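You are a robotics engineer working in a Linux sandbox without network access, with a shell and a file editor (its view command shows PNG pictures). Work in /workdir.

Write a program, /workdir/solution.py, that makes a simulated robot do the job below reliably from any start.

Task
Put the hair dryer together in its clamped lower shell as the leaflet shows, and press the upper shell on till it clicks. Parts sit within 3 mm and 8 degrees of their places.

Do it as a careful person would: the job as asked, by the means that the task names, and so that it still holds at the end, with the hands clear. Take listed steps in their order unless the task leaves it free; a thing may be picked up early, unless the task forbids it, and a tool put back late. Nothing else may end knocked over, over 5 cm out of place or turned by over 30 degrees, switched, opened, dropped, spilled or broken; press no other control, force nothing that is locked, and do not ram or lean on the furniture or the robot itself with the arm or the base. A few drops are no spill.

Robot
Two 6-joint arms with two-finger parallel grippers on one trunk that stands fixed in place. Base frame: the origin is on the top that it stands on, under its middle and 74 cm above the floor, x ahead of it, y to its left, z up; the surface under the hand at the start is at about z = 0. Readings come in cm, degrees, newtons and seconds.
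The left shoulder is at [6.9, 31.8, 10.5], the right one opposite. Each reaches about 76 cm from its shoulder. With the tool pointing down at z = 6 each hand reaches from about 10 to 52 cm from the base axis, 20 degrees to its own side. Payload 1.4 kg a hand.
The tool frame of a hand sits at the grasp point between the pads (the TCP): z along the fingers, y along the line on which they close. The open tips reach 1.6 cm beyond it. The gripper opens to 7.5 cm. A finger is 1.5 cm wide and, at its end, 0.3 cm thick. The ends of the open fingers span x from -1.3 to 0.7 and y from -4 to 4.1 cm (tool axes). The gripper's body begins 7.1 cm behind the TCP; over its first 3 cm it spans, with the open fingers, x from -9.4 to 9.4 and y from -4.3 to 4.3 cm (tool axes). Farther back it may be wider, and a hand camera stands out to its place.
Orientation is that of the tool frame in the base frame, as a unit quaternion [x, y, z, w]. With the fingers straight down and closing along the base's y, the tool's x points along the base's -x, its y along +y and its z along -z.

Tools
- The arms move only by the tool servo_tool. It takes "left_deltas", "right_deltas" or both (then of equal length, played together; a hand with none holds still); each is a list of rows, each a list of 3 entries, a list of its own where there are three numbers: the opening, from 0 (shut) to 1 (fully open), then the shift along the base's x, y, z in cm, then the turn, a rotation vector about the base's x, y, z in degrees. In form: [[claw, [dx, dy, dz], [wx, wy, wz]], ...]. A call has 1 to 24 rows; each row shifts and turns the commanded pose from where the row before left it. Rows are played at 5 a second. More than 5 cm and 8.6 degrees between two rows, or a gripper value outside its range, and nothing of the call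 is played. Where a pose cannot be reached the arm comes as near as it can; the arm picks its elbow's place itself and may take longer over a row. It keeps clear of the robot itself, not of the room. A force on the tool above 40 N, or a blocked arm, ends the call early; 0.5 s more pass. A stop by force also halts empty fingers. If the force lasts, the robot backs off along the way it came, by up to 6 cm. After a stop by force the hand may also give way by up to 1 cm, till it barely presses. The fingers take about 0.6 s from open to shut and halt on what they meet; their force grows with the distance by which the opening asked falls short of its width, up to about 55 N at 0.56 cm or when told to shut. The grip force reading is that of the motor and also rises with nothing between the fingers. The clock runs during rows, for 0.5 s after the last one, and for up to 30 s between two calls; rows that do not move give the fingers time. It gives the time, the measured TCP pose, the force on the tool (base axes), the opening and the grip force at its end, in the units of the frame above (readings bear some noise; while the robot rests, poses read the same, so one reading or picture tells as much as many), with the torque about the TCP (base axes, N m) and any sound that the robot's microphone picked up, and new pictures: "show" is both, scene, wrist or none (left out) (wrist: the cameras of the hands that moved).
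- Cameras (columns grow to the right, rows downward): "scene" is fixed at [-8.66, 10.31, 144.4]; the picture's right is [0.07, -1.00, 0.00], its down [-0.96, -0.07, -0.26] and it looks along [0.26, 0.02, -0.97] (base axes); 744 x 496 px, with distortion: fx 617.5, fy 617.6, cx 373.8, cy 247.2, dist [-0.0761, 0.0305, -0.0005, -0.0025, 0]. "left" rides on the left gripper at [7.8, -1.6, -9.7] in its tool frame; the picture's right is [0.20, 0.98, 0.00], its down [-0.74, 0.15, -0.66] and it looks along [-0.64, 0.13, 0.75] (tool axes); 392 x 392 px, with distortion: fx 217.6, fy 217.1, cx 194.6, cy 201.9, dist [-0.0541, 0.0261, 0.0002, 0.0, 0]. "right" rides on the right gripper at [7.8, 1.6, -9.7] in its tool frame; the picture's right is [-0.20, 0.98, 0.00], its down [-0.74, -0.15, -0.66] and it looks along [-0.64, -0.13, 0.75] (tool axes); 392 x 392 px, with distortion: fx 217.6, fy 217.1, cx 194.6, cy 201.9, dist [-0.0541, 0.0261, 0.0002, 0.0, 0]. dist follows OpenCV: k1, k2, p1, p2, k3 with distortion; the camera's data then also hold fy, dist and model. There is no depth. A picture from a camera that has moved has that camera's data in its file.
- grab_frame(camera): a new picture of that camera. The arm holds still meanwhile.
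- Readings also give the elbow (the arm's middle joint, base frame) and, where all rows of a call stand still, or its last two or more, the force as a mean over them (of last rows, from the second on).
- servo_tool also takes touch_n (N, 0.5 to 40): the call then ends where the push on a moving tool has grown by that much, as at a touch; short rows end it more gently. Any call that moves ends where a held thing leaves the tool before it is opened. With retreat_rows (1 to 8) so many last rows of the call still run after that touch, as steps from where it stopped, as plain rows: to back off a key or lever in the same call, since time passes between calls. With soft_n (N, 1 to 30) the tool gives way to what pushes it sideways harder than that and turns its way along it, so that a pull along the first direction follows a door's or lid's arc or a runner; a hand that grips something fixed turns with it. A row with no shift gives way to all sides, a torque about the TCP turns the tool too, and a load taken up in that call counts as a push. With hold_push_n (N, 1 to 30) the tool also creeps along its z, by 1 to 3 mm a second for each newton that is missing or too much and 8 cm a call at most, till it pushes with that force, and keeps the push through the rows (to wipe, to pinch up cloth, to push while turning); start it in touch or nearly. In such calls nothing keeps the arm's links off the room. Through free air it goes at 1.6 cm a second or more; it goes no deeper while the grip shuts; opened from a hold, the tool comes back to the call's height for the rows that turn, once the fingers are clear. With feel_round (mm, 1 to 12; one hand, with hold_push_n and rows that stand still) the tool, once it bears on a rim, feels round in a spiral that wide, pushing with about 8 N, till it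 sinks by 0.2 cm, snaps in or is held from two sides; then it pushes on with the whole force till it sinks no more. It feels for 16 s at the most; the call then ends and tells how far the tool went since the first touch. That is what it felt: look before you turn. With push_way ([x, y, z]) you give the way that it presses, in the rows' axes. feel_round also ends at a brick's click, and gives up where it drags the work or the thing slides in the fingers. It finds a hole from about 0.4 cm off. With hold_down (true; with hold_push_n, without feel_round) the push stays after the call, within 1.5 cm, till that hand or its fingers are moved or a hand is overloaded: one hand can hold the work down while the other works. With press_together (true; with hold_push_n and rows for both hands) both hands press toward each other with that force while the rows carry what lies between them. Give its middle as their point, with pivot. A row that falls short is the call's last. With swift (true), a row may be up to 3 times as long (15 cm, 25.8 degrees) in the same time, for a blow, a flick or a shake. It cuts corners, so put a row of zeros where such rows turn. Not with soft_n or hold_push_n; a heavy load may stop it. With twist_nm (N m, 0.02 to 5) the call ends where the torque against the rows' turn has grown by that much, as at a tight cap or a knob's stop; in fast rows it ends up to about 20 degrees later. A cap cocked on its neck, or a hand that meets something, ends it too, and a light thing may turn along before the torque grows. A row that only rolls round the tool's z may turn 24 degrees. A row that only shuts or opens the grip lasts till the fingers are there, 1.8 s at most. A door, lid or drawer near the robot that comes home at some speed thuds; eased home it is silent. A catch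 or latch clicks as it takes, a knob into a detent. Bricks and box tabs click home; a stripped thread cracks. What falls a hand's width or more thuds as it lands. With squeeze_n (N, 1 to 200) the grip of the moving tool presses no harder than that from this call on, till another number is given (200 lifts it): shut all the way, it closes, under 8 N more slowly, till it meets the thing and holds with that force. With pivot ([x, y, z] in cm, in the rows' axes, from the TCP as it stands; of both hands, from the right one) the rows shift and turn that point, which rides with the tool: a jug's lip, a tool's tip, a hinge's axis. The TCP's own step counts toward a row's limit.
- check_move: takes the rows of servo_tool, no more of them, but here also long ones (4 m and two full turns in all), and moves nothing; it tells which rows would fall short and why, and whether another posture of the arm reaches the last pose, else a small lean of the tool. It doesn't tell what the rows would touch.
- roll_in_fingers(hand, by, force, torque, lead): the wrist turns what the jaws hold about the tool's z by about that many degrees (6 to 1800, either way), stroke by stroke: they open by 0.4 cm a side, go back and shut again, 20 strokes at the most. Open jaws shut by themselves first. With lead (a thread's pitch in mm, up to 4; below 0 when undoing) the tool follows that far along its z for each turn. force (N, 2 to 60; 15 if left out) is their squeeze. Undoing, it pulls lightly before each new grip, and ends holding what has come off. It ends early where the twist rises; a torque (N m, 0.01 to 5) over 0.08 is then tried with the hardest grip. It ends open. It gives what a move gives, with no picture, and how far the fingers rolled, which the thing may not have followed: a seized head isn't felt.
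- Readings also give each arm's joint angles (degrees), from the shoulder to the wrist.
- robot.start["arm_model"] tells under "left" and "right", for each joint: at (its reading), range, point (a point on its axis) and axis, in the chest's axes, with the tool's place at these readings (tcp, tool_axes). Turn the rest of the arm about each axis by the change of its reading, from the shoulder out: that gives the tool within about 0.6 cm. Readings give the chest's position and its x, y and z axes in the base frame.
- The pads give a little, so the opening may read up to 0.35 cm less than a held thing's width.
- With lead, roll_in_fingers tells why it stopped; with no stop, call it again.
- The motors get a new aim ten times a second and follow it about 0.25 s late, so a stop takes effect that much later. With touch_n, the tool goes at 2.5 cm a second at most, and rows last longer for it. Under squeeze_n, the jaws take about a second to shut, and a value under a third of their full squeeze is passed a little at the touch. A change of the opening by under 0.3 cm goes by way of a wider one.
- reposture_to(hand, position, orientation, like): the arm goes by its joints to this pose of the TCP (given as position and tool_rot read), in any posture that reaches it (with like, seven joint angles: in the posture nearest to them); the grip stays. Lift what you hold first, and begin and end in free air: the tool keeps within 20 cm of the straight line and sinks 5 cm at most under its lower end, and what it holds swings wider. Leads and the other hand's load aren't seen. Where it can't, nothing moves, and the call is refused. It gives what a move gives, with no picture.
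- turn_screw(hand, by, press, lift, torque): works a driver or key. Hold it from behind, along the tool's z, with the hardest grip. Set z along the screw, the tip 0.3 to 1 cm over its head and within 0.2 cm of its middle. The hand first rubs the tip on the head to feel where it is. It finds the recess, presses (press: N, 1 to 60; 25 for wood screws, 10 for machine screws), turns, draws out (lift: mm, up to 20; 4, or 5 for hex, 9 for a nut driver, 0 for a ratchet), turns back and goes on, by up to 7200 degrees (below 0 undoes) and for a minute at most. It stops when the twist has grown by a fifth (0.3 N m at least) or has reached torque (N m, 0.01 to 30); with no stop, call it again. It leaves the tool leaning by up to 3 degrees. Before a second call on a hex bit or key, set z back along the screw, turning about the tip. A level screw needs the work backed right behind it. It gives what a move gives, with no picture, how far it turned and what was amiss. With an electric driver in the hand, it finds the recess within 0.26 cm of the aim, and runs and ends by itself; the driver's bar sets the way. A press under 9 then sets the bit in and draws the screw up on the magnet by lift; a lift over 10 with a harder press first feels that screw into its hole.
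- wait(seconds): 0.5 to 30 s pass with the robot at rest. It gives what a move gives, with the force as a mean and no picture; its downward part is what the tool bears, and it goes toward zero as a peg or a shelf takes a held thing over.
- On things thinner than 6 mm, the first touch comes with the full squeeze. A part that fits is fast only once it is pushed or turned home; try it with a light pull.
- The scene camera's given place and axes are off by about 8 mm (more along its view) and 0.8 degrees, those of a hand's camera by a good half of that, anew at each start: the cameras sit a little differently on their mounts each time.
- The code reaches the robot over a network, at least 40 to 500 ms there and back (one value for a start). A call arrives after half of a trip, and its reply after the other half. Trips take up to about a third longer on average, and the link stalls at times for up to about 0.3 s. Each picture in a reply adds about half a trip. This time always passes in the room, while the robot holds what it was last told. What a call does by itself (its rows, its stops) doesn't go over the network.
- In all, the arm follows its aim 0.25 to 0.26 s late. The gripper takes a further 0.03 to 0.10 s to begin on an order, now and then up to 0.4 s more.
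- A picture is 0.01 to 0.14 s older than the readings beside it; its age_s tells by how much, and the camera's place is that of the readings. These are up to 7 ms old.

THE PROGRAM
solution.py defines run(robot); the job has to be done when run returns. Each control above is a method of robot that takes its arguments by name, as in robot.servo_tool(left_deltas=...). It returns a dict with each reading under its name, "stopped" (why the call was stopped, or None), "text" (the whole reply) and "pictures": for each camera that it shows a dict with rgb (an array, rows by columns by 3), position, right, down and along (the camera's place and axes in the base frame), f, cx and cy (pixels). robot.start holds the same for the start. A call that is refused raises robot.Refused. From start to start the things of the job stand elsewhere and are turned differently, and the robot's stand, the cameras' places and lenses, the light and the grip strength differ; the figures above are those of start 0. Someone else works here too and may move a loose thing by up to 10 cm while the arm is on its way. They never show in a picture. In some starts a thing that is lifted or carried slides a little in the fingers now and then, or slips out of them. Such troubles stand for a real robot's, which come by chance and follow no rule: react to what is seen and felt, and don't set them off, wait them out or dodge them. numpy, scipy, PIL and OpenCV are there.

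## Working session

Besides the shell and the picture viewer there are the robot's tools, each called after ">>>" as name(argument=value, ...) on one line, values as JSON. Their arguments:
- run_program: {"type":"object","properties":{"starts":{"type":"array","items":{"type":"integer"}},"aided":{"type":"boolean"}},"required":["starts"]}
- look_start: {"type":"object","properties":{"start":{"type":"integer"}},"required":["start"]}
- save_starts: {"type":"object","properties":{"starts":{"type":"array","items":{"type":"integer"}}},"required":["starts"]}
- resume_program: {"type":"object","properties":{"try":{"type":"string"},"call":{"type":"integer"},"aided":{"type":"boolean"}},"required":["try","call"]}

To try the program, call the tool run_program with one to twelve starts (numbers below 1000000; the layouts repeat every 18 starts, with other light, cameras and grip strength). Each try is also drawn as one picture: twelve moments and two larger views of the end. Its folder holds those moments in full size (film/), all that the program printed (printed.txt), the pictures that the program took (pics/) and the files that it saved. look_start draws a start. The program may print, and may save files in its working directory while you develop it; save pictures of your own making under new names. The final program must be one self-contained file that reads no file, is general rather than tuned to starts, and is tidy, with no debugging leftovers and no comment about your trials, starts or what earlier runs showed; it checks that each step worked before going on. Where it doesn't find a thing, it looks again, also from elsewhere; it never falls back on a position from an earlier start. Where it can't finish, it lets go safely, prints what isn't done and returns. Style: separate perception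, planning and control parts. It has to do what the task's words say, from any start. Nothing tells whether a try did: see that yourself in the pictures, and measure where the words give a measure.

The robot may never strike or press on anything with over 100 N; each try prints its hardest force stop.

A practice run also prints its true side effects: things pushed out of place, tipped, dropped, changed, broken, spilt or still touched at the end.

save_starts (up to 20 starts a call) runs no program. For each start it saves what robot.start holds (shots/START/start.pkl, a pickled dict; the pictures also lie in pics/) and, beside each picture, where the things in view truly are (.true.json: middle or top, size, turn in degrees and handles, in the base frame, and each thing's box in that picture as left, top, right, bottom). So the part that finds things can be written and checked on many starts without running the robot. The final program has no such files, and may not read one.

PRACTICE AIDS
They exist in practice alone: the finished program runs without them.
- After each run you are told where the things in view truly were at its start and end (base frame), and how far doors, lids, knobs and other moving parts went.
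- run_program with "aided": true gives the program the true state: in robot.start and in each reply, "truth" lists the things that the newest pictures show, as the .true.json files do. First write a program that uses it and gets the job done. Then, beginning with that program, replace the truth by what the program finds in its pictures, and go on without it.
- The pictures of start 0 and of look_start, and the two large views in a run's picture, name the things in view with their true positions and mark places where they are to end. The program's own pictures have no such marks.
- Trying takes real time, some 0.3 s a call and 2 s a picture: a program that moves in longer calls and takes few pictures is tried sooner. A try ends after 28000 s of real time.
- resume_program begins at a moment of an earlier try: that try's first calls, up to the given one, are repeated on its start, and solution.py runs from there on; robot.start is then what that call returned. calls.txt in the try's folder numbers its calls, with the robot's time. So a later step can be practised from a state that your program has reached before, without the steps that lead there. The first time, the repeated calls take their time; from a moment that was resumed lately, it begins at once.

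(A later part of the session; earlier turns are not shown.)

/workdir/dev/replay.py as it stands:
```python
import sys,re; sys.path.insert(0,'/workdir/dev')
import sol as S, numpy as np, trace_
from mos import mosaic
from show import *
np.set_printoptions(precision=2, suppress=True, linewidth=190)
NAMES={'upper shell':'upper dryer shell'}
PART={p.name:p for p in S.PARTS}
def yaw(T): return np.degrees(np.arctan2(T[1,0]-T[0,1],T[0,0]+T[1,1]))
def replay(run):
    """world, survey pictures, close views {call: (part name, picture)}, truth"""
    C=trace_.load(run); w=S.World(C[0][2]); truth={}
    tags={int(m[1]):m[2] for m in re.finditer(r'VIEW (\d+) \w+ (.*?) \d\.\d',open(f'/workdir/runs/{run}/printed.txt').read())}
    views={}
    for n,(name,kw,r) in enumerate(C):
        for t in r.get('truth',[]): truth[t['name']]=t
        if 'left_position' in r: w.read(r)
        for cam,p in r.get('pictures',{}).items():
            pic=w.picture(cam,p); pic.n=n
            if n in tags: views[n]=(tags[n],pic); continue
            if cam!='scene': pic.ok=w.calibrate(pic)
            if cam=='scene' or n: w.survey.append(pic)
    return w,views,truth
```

View /workdir/tmp/a.png

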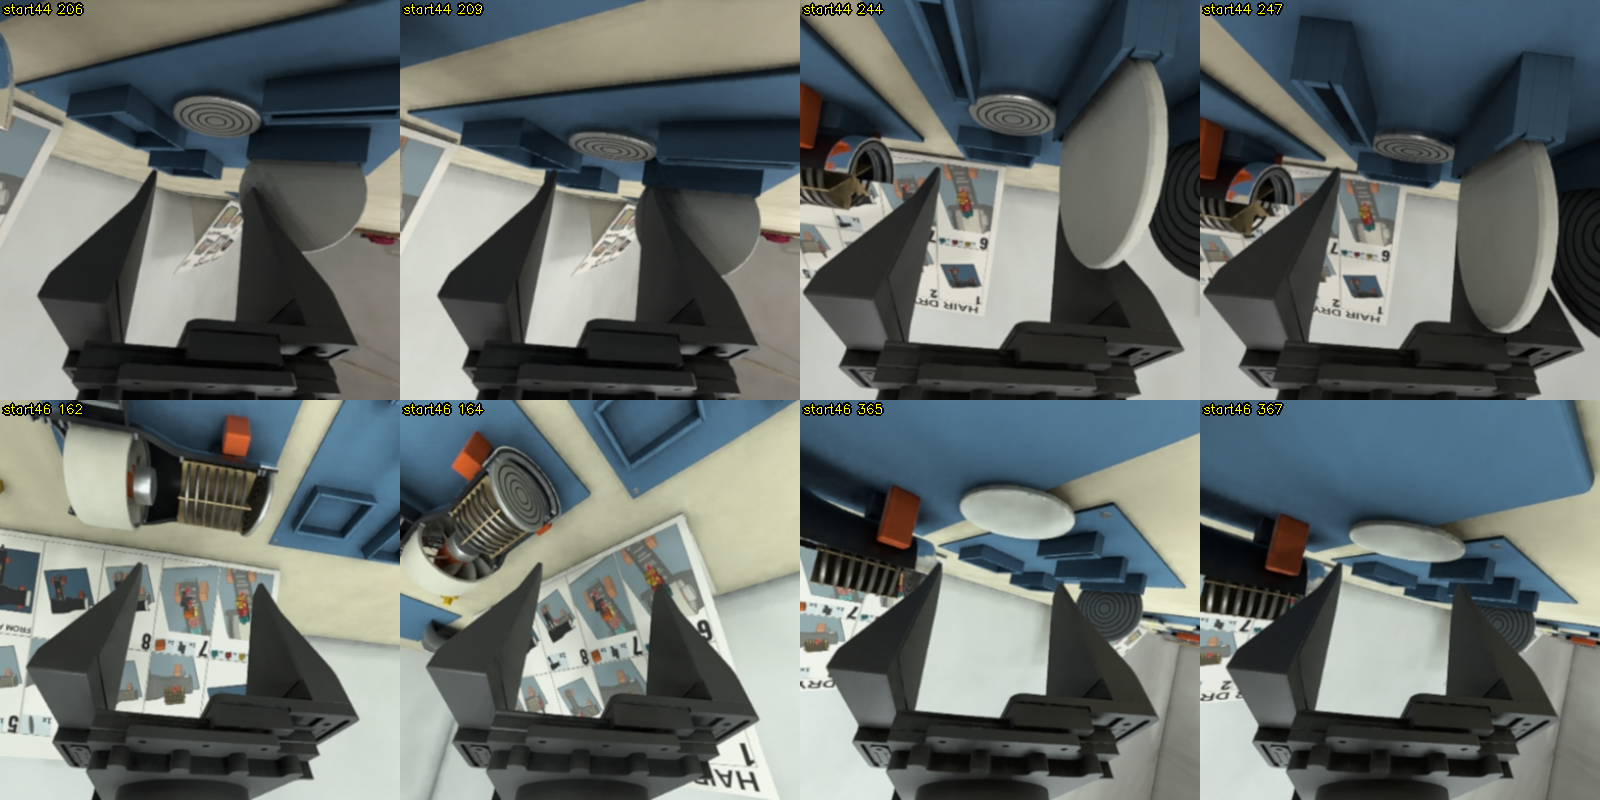

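```bash
cd /workdir; f(){ grep -v "lower shell q\|rack q\|RECOVER" | cut -c1-150; }; sed -n '/^\[367\]/,/^\[379\]/p;/^\[393\]/,/^\[408\]/p' runs/021_start46/log.txt | f; for r in 46 47 49; do echo == $r; awk '/LET GO lint/{p=1} p' runs/021_start$r/log.txt | grep "LET GO\|ROUTE\|SETBACK\|recognise.*, \|opening" | cut -c1-170 | head -40; done
```

```text
[367]   track 367 lint filter q0.92 c0.85 e0.67 n122 d[-0.01  0.01  0.    0.11 -0.01  0.24] at [27.41 39.17  0.61] y-35 err [ 0.11 -0.03 -0.09] y-35 (
[368]       line_up [-0.09  0.05  1.62 -0.61  0.21 -0.33] F [-0.8  0.1  1.2] o 7.5
[369]       line_up [0.07 0.01 1.5  0.09 0.28 0.12] F [-0.2  0.4  1.3] o 7.5
[370]       line_up [ 0.01 -0.04  1.16  0.02  0.35 -0.01] F [-0.6  1.   1.6] o 7.5
[371]       line_up [ 0.03 -0.04  0.89  0.13  0.   -0.01] F [-0.5  0.   1. ] o 7.5
[372]       line_up [ 0.04 -0.04  0.71  0.1  -0.13 -0.2 ] F [-0.1 -0.7  0.9] o 7.5
[373]       line_up [ 0.02 -0.01  0.45  0.05 -0.19  0.19] F [ 0.6 -0.8  1.9] o 7.5
[374]       line_up [ 0.01 -0.01  0.35  0.05 -0.2   0.2 ] F [-0.2 -0.9  2.2] o 7.5
[375]       settle [ 0.04  0.   -0.    0.05 -0.2   0.2 ] F [ 0.3 -0.4  1.2] o 7.5
[376] opening left 0.00 -> 0.0 grip 39.3
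[378] opening left 7.50 -> 7.5 grip 0.1
[379] SETBACK the fingers did not close on the lint filter
[393]   track 393 lint filter q1.21 c0.99 e1.00 n91 d[ 0.   -0.01 -0.   -0.09  0.   -0.18] at [27.11 39.86  0.54] y166 err [ 0.11  0.06 -0.16] y-14 (t
[394]       line_up [-0.12  0.07  1.64  0.56  0.29 -0.11] F [-1.2  0.6  1. ] o 7.5
[395]       line_up [ 0.09  0.02  1.53  0.27 -0.08 -0.16] F [-0.1 -0.2  1.2] o 7.5
[396]       line_up [ 0.13  0.01  1.49  0.27 -0.38 -0.01] F [0.6 1.  3.2] o 7.5
[397]       line_up [ 0.16  0.04  1.35  0.12 -0.37  0.  ] F [0.7 0.3 2.7] o 7.5
[398]       line_up [ 0.06  0.06  1.14  0.14 -0.53  0.2 ] F [0.6 0.7 2.6] o 7.5
[399]       line_up [-0.01  0.08  1.02  0.32 -0.27  0.39] F [0.1 1.4 4.5] o 7.5
[400]       line_up [ 0.11  0.05  1.    0.32 -0.19 -0.12] F [-0.7  1.8  4.5] o 7.5
[401]       line_up [ 0.11  0.1   1.    0.53 -0.38  0.01] F [-0.2  2.3  5.8] o 7.5
[402]       line_up [ 0.09  0.1   0.98  0.5  -0.41  0.13] F [-2.7  3.1  9.5] o 7.5
[403]       line_up [ 0.1   0.1   0.96  0.5  -0.41  0.1 ] F [-0.7  3.2  8.9] o 7.5
[404]       line_up [ 0.09  0.16  0.92  0.63 -0.49  0.19] F [-2.1  3.9 10.2] o 7.5
[405]       line_up [ 0.08  0.17  0.86  0.65 -0.4   0.41] F [-3.   6.7 12.2] o 7.5
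[406]       line_up [ 0.02  0.19  0.86  0.71 -0.29  0.8 ] F [-2.5  7.4 10.6] o 7.5
[407]       settle [ 0.02  0.32  0.72  1.32 -0.35  0.88] F [-4.1  8.1 14.9] o 7.5
[408]       settle [ 0.17  0.29  0.81  1.24 -0.54  0.38] F [-1.9  7.3 14.7] o 7.5
== 46
[354] LET GO lint filter at [35.49 34.24 14.26]
[355] SETBACK let go
[361] recognise lint filter [359, 361] q1.09 at [27.5  39.05  0.54] y-35 err [ 0.2  -0.15 -0.16] y-35 (t86) 0s
[361] ROUTE lint filter left lean48 w7.2 to [28. 49.] > left lean0 w0.4 to [36. 21.] 23.5 (1s)
[376] opening left 0.00 -> 0.0 grip 39.3
[378] opening left 7.50 -> 7.5 grip 0.1
[379] SETBACK the fingers did not close on the lint filter
[385] recognise lint filter [383, 385] q1.05 at [27.1  39.92  0.55] y167 err [ 0.1   0.12 -0.15] y-13 (t87) 1s
[385] ROUTE lint filter left lean56 w7.2 to [28. 49.] > left lean0 w0.4 to [36. 21.] 29.2 (1s)
[414] opening left 0.00 -> 0.0 grip 9.6
[416] opening left 7.50 -> 7.49 grip 0.1
[417] SETBACK the fingers did not close on the lint filter
[424] recognise lint filter [421, 424] q1.10 at [27.04 39.94  0.53] y-141 err [ 0.04  0.14 -0.17] y39 (t87) 1s
[424] ROUTE lint filter left lean50 w7.2 to [28. 49.] > left lean0 w0.4 to [36. 21.] 29.5 (2s)
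[459] opening left 0.00 -> 0.0 grip 39.0
[461] opening left 7.50 -> 7.51 grip 0.0
[462] SETBACK the fingers did not close on the lint filter
[464] ROUTE intake grille left lean10 w0.4 to [36. 20.] 0.1 (0s)
[474] opening left 0.00 -> 0.31 grip 31.5
[476] ROUTE intake grille left lean10 w0.4 to [36. 20.] 0.1 (0s)
[477] LET GO intake grille at [27.34 53.68 12.56]
[478] SETBACK let go
[484] recognise intake grille [482, 484] q1.09 at [28.   58.87  0.46] y-64 err [ 0.2   0.07 -0.04] y-60 (t90) 0s
[484] ROUTE intake grille left lean47 w7.2 to [28. 54.] > left lean0 w0.4 to [36. 20.] 18.6 (0s)
[507] opening left 0.00 -> 0.0 grip 28.5
[509] opening left 7.50 -> 7.47 grip 0.1
[510] SETBACK the fingers did not close on the intake grille
[517] recognise intake grille [514, 517] q1.15 at [28.05 58.92  0.42] y27 err [ 0.25  0.12 -0.08] y31 (t90) 0s
[517] ROUTE intake grille left lean50 w7.2 to [28. 54.] > left lean0 w0.4 to [36. 20.] 20.2 (0s)
[538] opening left 0.00 -> 6.99 grip 31.2
[540] ROUTE intake grille left lean52 w7.2 to [28. 54.] > left lean0 w0.4 to [36. 20.] 9.0 (1s)
[579] opening left 7.70 -> 7.48 grip 0.1
[581] ROUTE intake grille left lean13 w0.4 to [36. 20.] 1.8 (0s)
[595] opening left 0.00 -> 0.3 grip 31.8
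[597] ROUTE intake grille left lean13 w0.4 to [36. 20.] 1.1 (0s)
[620] opening left 0.90 -> 0.82 grip 0.0
== 47
[193] LET GO lint filter at [34.99 30.16 14.8 ]
[194] SETBACK let go
[200] recognise lint filter [198, 200] q1.08 at [42.24 33.37  0.23] y-64 err [-1.46  0.47 -0.27] y26 (t93) 1s
[200] ROUTE lint filter NONE
[206] recognise lint filter [204, 206] q1.09 at [42.33 33.5   0.2 ] y-35 err [-1.37  0.6  -0.3 ] y55 (t93) 1s
[206] ROUTE lint filter NONE
[212] recognise lint filter [210, 212] q0.99 at [42.21 33.45  0.24] y27 err [-1.49  0.55 -0.26] y-63 (t93) 1s
[212] ROUTE lint filter NONE
[214] ROUTE intake grille left lean10 w0.4 to [34. 20.] 0.1 (0s)
[233] opening left 0.00 -> 0.29 grip 32.3
[234] LET GO intake grille at [25.7  54.13  6.51]
[235] SETBACK let go
[241] recognise intake grille [239, 241] q1.02 at [25.88 54.35  4.36] y-1 err [-1.62  0.15  0.26] y-1 (t10) 2s
[241] ROUTE intake grille left lean10 w0.4 to [34. 20.] 1.2 (0s)
[254] opening left 0.00 -> 0.32 grip 32.8
[256] ROUTE intake grille left lean9 w0.4 to [34. 21.] 0.4 (0s)
[416] SETBACK the intake grille did not go in
[418] ROUTE intake grille left lean31 w0.4 to [34. 21.] 1.4 (0s)
[456] opening left 0.90 -> 0.98 grip 0.2
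[458] ROUTE intake grille left lean10 w0.4 to [34. 21.] 0.2 (0s)
[468] opening left 0.00 -> 0.31 grip 32.6
[470] ROUTE intake grille left lean10 w0.4 to [34. 21.] 0.1 (0s)
[568] SETBACK the intake grille did not go in
[570] ROUTE intake grille left lean1 w0.4 to [34. 21.] 1.4 (0s)
[655] SETBACK the intake grille did not go in
[748] SETBACK the intake grille did not go in
== 49
[170] LET GO lint filter at [28.21 32.62 14.05]
[171] SETBACK let go
[177] recognise lint filter [175, 177] q1.03 at [27.95 34.93  2.09] y-1 err [-0.15 -0.27 -0.01] y-1 (t118) 4s
[177] ROUTE lint filter left lean37 w0.4 to [35.  6.] 3.3 (1s)
[186] opening left 0.00 -> 0.32 grip 32.4
[188] ROUTE lint filter left lean26 w0.4 to [35.  6.] 1.4 (0s)
[214] opening left 0.90 -> 0.86 grip 0.0
[216] ROUTE intake grille left lean10 w0.4 to [35.  5.] 0.5 (0s)
[225] opening left 0.00 -> 0.31 grip 32.6
[227] ROUTE intake grille left lean10 w0.4 to [35.  5.] 0.2 (0s)
[228] LET GO intake grille at [30.49 35.11 14.63]
[229] SETBACK let go
[235] recognise intake grille [233, 235] q0.96 at [31.61 42.43  1.21] y-180 err [-0.19 -0.17 -0.09] y10 (t107) 1s
[235] ROUTE intake grille left lean30 w7.2 to [27. 39.] > left lean30 w0.4 to [35.  5.] 16.7 (8s)
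[244] opening left 0.00 -> 7.01 grip 30.8
[246] ROUTE intake grille left lean30 w7.2 to [27. 39.] > left lean30 w0.4 to [35.  5.] 5.6 (1s)
[272] opening left 7.70 -> 7.49 grip 0.1
[274] ROUTE intake grille left lean10 w0.4 to [35.  5.] 1.8 (0s)
[287] opening left 0.00 -> 0.29 grip 33.0
[289] ROUTE intake grille left lean10 w0.4 to [35.  5.] 1.5 (0s)
[316] opening left 0.90 -> 0.81 grip 0.1
```

```bash
cd /workdir; sed -n '/^\[254\]/,/^\[300\]/p' runs/021_start47/log.txt | grep -v "rack q" | cut -c1-215; rm -f tmp/a.png;  python dev/tv.py 021_start47 256 420 intake z
```

```text
[254] opening left 0.00 -> 0.32 grip 32.8
[256]   track 256 lower shell q0.65 c0.85 e0.34 n127 d[ 0.02 -0.06  0.06 -0.1  -0.03 -0.01] 
[256]   track 256 intake grille q1.01 c0.94 e0.73 n66 d[ 0.05 -0.03  0.01 -0.3  -0.38  0.17] at [25.39 54.37  7.14] y2 err [-2.11  0.27  0.24] y1 (t10) loc [-0.1  -0.02 -0.02  0.17 -0.6  -0.29]
[256] ROUTE intake grille left lean9 w0.4 to [34. 21.] 0.4 (0s)
[256] INSERT left intake grille lower shell  t None
[259]   track 259 lower shell q0.92 c0.80 e0.71 n1012 d[-0.02 -0.02 -0.02 -0.06  0.07 -0.02] 
[259]   track 259 intake grille q0.96 c0.97 e0.63 n71 d[-0.01 -0.01 -0.    0.03  0.03 -0.05] at [34.52 20.4   8.59] y1 err [-1.18  0.4   0.59] y1 (t39) loc [-0.1  -0.03 -0.02  0.14 -0.57 -0.24]
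[260]       settle [ 0.03 -0.1  -0.16  0.26  0.53 -0.08] F [ 3.1 -1.6  1.4] o 0.28
[261]       line_up [ 0.05 -0.14  2.59  0.18  0.42 -0.2 ] F [1.5 0.2 1.5] o 0.28
[262]       line_up [ 0.03 -0.12  2.17  0.17  0.43 -0.1 ] F [ 2.9 -0.6  1.1] o 0.28
[263]   track 263 lower shell q0.93 c0.83 e0.69 n1014 d[ 0.02 -0.02  0.   -0.04 -0.01 -0.04] 
[263]   track 263 intake grille q0.93 c0.98 e0.60 n65 d[-0.01 -0.    0.   -0.02  0.09 -0.  ] at [34.43 20.41  7.31] y1 err [-1.17  0.41  0.61] y1 (t39) loc [-0.1  -0.03 -0.03  0.16 -0.49 -0.24]
[264]       line_up [ 0.   -0.11  2.07  0.23  0.5  -0.14] F [ 0.9 -0.4 -0.8] o 0.28
[265]       line_up [-0.06 -0.05  1.62  0.08 -0.05  0.03] F [ 0.8 -0.9  0.8] o 0.28
[266]       line_up [-0.03 -0.05  1.61 -0.02 -0.06 -0.02] F [ 2.2 -1.7  0.5] o 0.28
[267]       line_up [-0.01 -0.05  1.55 -0.02 -0.06 -0.02] F [ 1.6 -0.6  0.9] o 0.28
[268]       lower [-0.02 -0.01  1.22 -0.04 -0.06  0.14] F [ 1.6 -1.4  1.1] o 0.28
[269]       lower [-0.05  0.03  0.93 -0.04 -0.06  0.13] F [ 1.5 -2.3  1.1] o 0.28
[270]       lower [-0.09  0.05  0.78 -0.05 -0.05  0.13] F [-0.1 -1.   1.1] o 0.28
[271]       lower [-0.09  0.04  0.75 -0.05 -0.05  0.14] F [-1.5  0.3 -0.4] o 0.28
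[272]       lower [-0.09  0.04  0.75 -0.05 -0.05  0.14] F [-0.1 -0.1  0.5] o 0.28
[273]       lower [-0.07  0.04  0.61 -0.05 -0.06  0.14] F [ 2.  -0.3  0.9] o 0.28
[274]       lower [-0.08  0.03  0.61 -0.05 -0.06  0.16] F [-0.6 -0.4  0.1] o 0.28
[275]       lower [-0.07  0.03  0.58 -0.05 -0.06  0.15] F [-0.7 -0.5  0.7] o 0.28
[276]       lower [-0.08  0.04  0.54 -0.05 -0.06  0.15] F [-0.6 -1.6  3.7] o 0.28
[277]       lower [-0.09  0.01  0.52 -0.02 -0.06 -0.13] F [-4.1  0.8  2. ] o 0.28
[278]       lower [-0.08  0.04  0.53 -0.03 -0.06 -0.06] F [-1.4 -0.9  3. ] o 0.28
[279]       lower [-0.07  0.03  0.51 -0.04 -0.06 -0.05] F [-2.1 -0.3  4.7] o 0.28
[280]       wriggle [-0.06 -0.03  0.57 -0.12  0.33 -0.15] F [-1.4 -0.1  3.8] o 0.28
[281]       lower [-0.06 -0.03  0.6  -0.12  0.33 -0.15] F [-0.7 -0.1 -0.7] o 0.28
[282]       lower [-0.06 -0.04  0.59 -0.12  0.33 -0.15] F [-0.8  0.5  0.9] o 0.28
[283]       lower [-0.05 -0.02  0.58 -0.12  0.33 -0.17] F [-2.5  0.8  1.5] o 0.28
[284]       lower [-0.05 -0.01  0.56 -0.12  0.24 -0.17] F [ 1.6 -0.6  6.1] o 0.28
[285]       lower [-0.07 -0.04  0.53 -0.12  0.24 -0.13] F [ 1.2 -0.6  8.4] o 0.28
[286]       lower [-0.06 -0.02  0.53 -0.12  0.14 -0.15] F [ 1.5 -2.   7.8] o 0.28
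[287]       lower [-0.11 -0.    0.48 -0.22 -0.05 -0.17] F [0.2 0.3 8. ] o 0.28
[288]       wriggle [-0.06  0.02  0.54 -0.25 -0.06  0.14] F [-0.4 -1.2  4.3] o 0.28
[289]       lower [-0.06  0.05  0.54 -0.25 -0.06  0.14] F [-3.2  0.4  2.6] o 0.28
[290]       lower [-0.06  0.02  0.53 -0.24 -0.06  0.08] F [-2.   0.9  2. ] o 0.28
[291]       lower [-0.08 -0.02  0.53 -0.23 -0.06  0.05] F [-1.5  1.4  2.5] o 0.28
[292]       lower [-0.08 -0.03  0.53 -0.22 -0.06 -0.04] F [-1.2  0.2  3.9] o 0.28
[293]       lower [-0.08 -0.03  0.53 -0.22 -0.06 -0.04] F [-1.6  0.4  3.5] o 0.28
[294]       lower [-0.07 -0.03  0.52 -0.22 -0.06 -0.04] F [ 0.2 -0.4  7.4] o 0.28
[295]       lower [-0.07  0.01  0.52 -0.14 -0.05  0.05] F [-1.6 -0.7  5.5] o 0.28
[296]       lower [-0.09 -0.04  0.51  0.04 -0.04  0.04] F [-4.4  1.1  4.7] o 0.28
[297]       lower [-0.07 -0.01  0.49  0.04 -0.04  0.  ] F [-2.3  1.   6.7] o 0.28
[298]       wriggle [ 0.02  0.02  0.59  0.47  0.61 -0.08] F [-2.8  0.4  3. ] o 0.28
[299]       lower [ 0.01  0.01  0.6   0.47  0.62 -0.06] F [-2.   0.9  2.7] o 0.28
[300]       lower [-0.02  0.05  0.55  0.38  0.22 -0.09] F [ 0.4 -0.6  5.6] o 0.28
```

View /workdir/tmp/a.png

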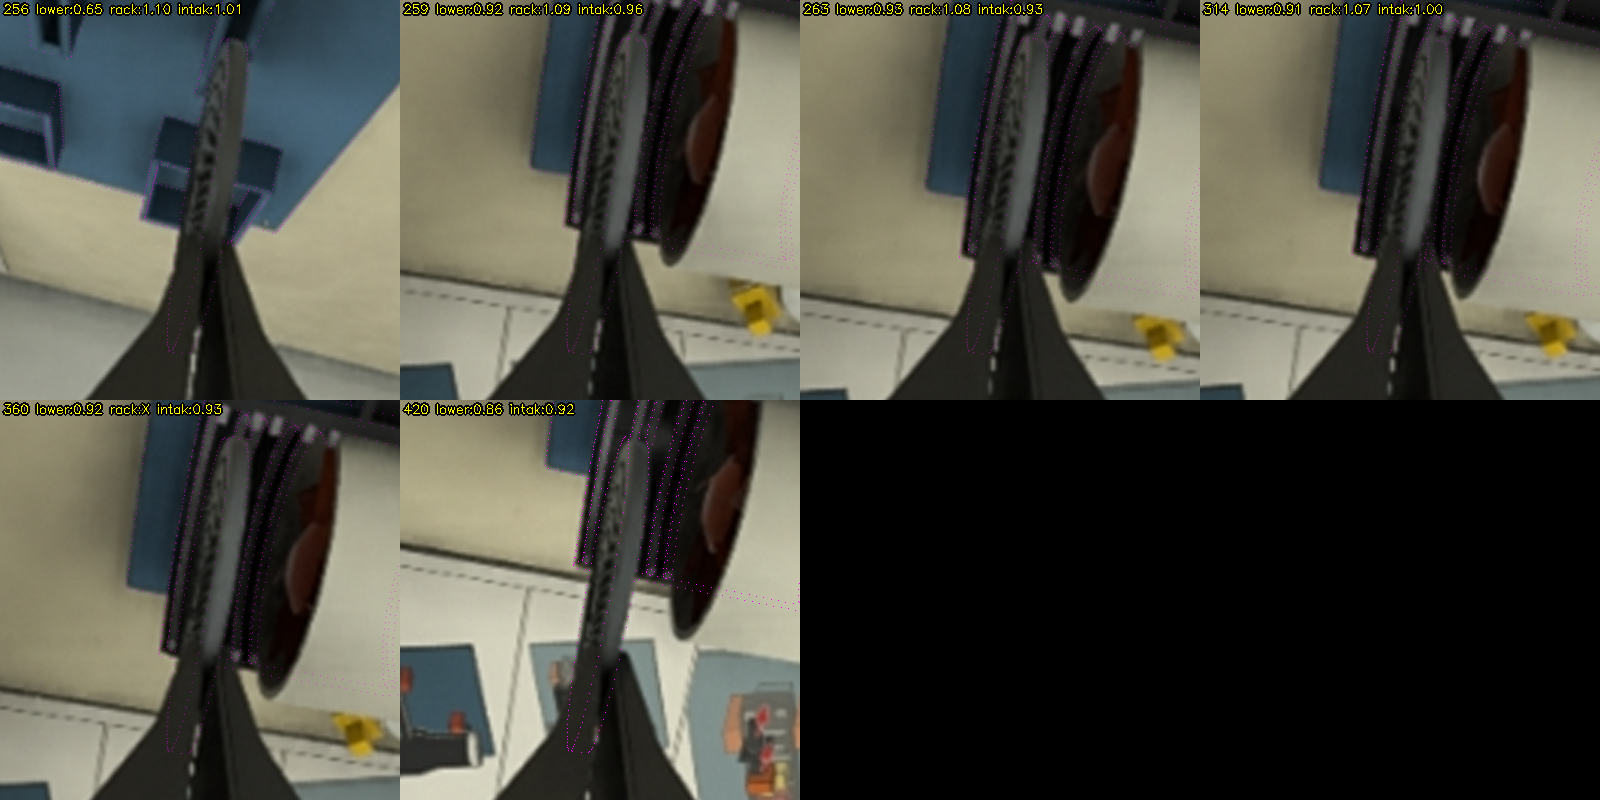

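```bash
cd /workdir; sed -n 1,204p src/10_geometry.py | sed -n '1,110p'
```

```text
"""Assemble a hair dryer in its clamped lower shell with two light arms.

Perception  finds the workplace and the parts by fitting shape models to the pictures. One Kalman filter holds
            their poses together with the errors of the arms and cameras.
Planning    chooses views, grips (by way of the table where one grip will not do) and clear paths.
Control     moves the arms, checks each grip and each fit, and tries again where one fails.

Lengths are in cm, angles in degrees, poses are 4 x 4 matrices. The dryer's frame has its origin on the table under
the crossing of barrel and handle, y toward the nozzle and x away from the handle. A fitted part has the same axes.
"""
from contextlib import contextmanager, suppress
from dataclasses import dataclass, field
from functools import cached_property, partial
from itertools import product

import cv2
import numpy as np
from scipy.ndimage import distance_transform_edt
from scipy.spatial import ConvexHull
from scipy.spatial.transform import Rotation

# ======================================================================================================================
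# Geometry
# ======================================================================================================================

DEG = np.pi / 180


def turn(axis, degrees):
    angle = np.radians(degrees)
    T = np.tile(np.eye(4), np.shape(angle) + (1, 1))
    i, j = (axis + 1) % 3, (axis + 2) % 3
    T[..., i, i] = T[..., j, j] = np.cos(angle)
    T[..., j, i], T[..., i, j] = np.sin(angle), -np.sin(angle)
    return T


rx, ry, rz = (partial(turn, axis) for axis in range(3))


def shift(x=0., y=0., z=0.):
    xyz = np.stack(np.broadcast_arrays(x, y, z), -1)
    T = np.tile(np.eye(4), xyz.shape[:-1] + (1, 1))
    T[..., :3, 3] = xyz
    return T


def pose(rotation, position):
    T = shift(*np.moveaxis(np.asarray(position, float), -1, 0))
    T[..., :3, :3] = rotation.as_matrix()
    return T


inv = np.linalg.inv


def apply(T, points):
    offset = T[..., None, :3, 3] if T.ndim > 2 else T[:3, 3]
    return np.asarray(points, float) @ T[..., :3, :3].swapaxes(-1, -2) + offset


def length(v):
    return np.sqrt(np.square(v).sum(-1))


def unit(v):
    return v / (length(v)[..., None] + 1e-12)


def twist(x):
    """Pose from a shift and a rotation vector in radians."""
    return pose(Rotation.from_rotvec(x[..., 3:]), x[..., :3])


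def untwist(T):
    return np.concatenate([T[..., :3, 3], Rotation.from_matrix(T[..., :3, :3]).as_rotvec()], -1)


def adjoint(T):
    """Takes a small twist in T's own frame to the same motion in its parent's."""
    R = T[:3, :3]
    return np.block([[R, np.cross(T[:3, 3], R.T).T], [0 * R, R]])


def difference(A, B):
    """Shift and turn (degrees) along the base's axes that take A to B."""
    rotation = Rotation.from_matrix(B[..., :3, :3] @ A[..., :3, :3].swapaxes(-1, -2))
    return np.concatenate([B[..., :3, 3] - A[..., :3, 3], rotation.as_rotvec(degrees=True)], -1)


def stepped(T, step):
    """The pose that differs from T by that shift and turn."""
    step = np.asarray(step, float)
    rotation = Rotation.from_rotvec(step[..., 3:], degrees=True) * Rotation.from_matrix(T[:3, :3])
    return pose(rotation, T[:3, 3] + step[..., :3])


def tilt_of(T):
    return np.degrees(np.arccos(np.clip(T[..., 2, 2], -1, 1)))


def upright(T, z):
    """The level pose at height z that is nearest to T."""
    return shift(T[0, 3], T[1, 3], z) @ rz(np.degrees(np.arctan2(T[1, 0] - T[0, 1], T[0, 0] + T[1, 1])))


def grid(*axes):
    return np.stack(np.meshgrid(*axes, indexing='ij'), -1).reshape(-1, len(axes)).astype(float)
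```

```bash
cd /workdir; sed -n '160,204p' src/10_geometry.py; cat tmp/r1.py
```

```text
    swing = np.arctan2(wrist[..., 1], wrist[..., 0])
    M = rz(-swing / DEG)[..., :3, :3] @ R
    pitch = np.arctan2(M[..., 0, 2], M[..., 2, 2])
    out = length(wrist[..., :2]) - LINKS[3, 2] * np.sin(pitch) - LINKS[0, 0]
    up = wrist[..., 2] - LINKS[3, 2] * np.cos(pitch)
    upper, lower = length(LINKS[1]), length(LINKS[2])
    cosine = (out ** 2 + up ** 2 - upper ** 2 - lower ** 2) / (2 * upper * lower)
    bend = np.arccos(np.where(abs(cosine) <= 1, cosine, np.nan))
    shoulder = np.arctan2(out, up) - np.arctan2(lower * np.sin(bend), upper + lower * cosine)
    elbow = bend - np.arctan2(LINKS[2, 0], LINKS[2, 2])
    side, roll = -np.arcsin(np.clip(M[..., 1, 2], -1, 1)), np.arctan2(M[..., 1, 0], M[..., 1, 1])
    return np.stack([swing, shoulder, elbow, pitch - shoulder - elbow, side, roll], -1) / DEG


def joint_room(q):
    """Degrees that are left to the nearest joint limit."""
    return np.nan_to_num(np.minimum(q - JOINT_LOW, JOINT_HIGH - q).min(-1), nan=-99.)


def gravity_torques(hand, q):
    frames = link_frames(hand, q)
    middles = np.array([apply(T, link / 2) for T, link in zip(frames, LINKS)])
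    return np.array([np.cross(LINK_MASSES[k:] @ (middles[k:] - frames[k][:3, 3]), [0, 0, -.0981]) @ frames[k][:3, axis]
                     for k, axis in enumerate(AXES)])


def finger_balls(opening):
    balls = []
    for z in (1.45, 1., .45, -.2, -1.1, -2.2, -3.5, -5., -6.2):
        back, front, inner, outer = (np.interp(-z, -FINGER[:, 0], column) for column in FINGER.T[1:])
        radius = (outer - inner) / 2
        for x in np.linspace(back + radius, front - radius, 3 if z > -3 else 4):
            balls += [[x, side * (opening / 2 + inner + radius), z, radius] for side in (-1, 1)]
    return np.array(balls)


def robot_balls(hand, q, opening, load=()):
    """Centres and radii of the balls that cover an arm, its hand and a load given in the tool's frame."""
    frames = link_frames(hand, q)
    tool = np.vstack([PALM_BALLS, CAMERA_BALL[hand], finger_balls(opening), *load])
    sets = list(zip(frames, LINK_BALLS)) + [(frames[-1], tool)]
    return (np.concatenate([apply(T, balls[:, :3]) for T, balls in sets], -2),
            np.concatenate([balls[:, 3] for _, balls in sets]))


# router on all layouts, from the truth
import sys,time,pickle; sys.path.insert(0,'dev'); sys.path.insert(0,'tmp')
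from replay import *
from fake import truth
def world(s):
    st=pickle.load(open(f'shots/{s}/start.pkl','rb')); d=truth(s); w=S.World(st); w.survey.append(w.picture('scene',st['pictures']['scene']))
    t=d['nozzle grille']; R=S.rz(t['yaw']+90); F=S.shift(*t['centre'][:2])@R@S.shift(9.3,-19.6); w.put(S.LOWER_SHELL,F,[.1]*6)
    w.put(S.RACK,S.shift(*d['lint filter']['centre'][:2])@R,[.1]*6)
    t=d.get('leaflet'); w.put(S.LEAFLET,S.shift(*t['centre'][:2])@S.rz(t['yaw']+90)@S.shift(-9.65) if t else F@S.shift(11,-2),[.1]*6)
    for p in S.PARTS:
        t=d.get(NAMES.get(p.name,p.name))
        if t: R=S.rz(t['yaw']+90); w.put(p,S.shift(*(t['centre']-p.middle(R)))@R,[.1]*6)
    if s%18==16: w.put(S.PARTS[9],S.shift(15.1,-34.3,1.2)@S.rz(174),[.1]*6)
    w.map_room(); c=np.array([(-35,-48),(73,-48),(73,100),(-35,100)]) if s%18!=9 else np.array([(-50,-40),(105,-40),(105,47),(-50,47)]); w.walls=S.ConvexHull(c).equations
    return w
if __name__=='__main__':
  for s in map(int,sys.argv[1:]):
    w=world(s); out=[]; t0=time.time()
    for p in S.PARTS:
        if p not in w.known: out.append('?'); continue
        r=S.Router(w,p); step=r.next_step(); cost,steps=r.chain()
        out.append(p.name[:4]+':'+('NONE' if step is None else '>'.join(r.moves[m][0][0].upper()+'%.0f'%(180-S.tilt_of(r.places[t]@r.moves[m][1].T))+('' if r.moves[m][1].width==p.pinches[0].width else 'w%.1f'%r.moves[m][1].width) for m,o,t in steps)+'(%.1f)'%cost))
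        w.put(p,w.pose(S.LOWER_SHELL)@p.seat,[.1]*6)
    print(s,' '.join(out),'%.0fs'%(time.time()-t0),flush=True)
```

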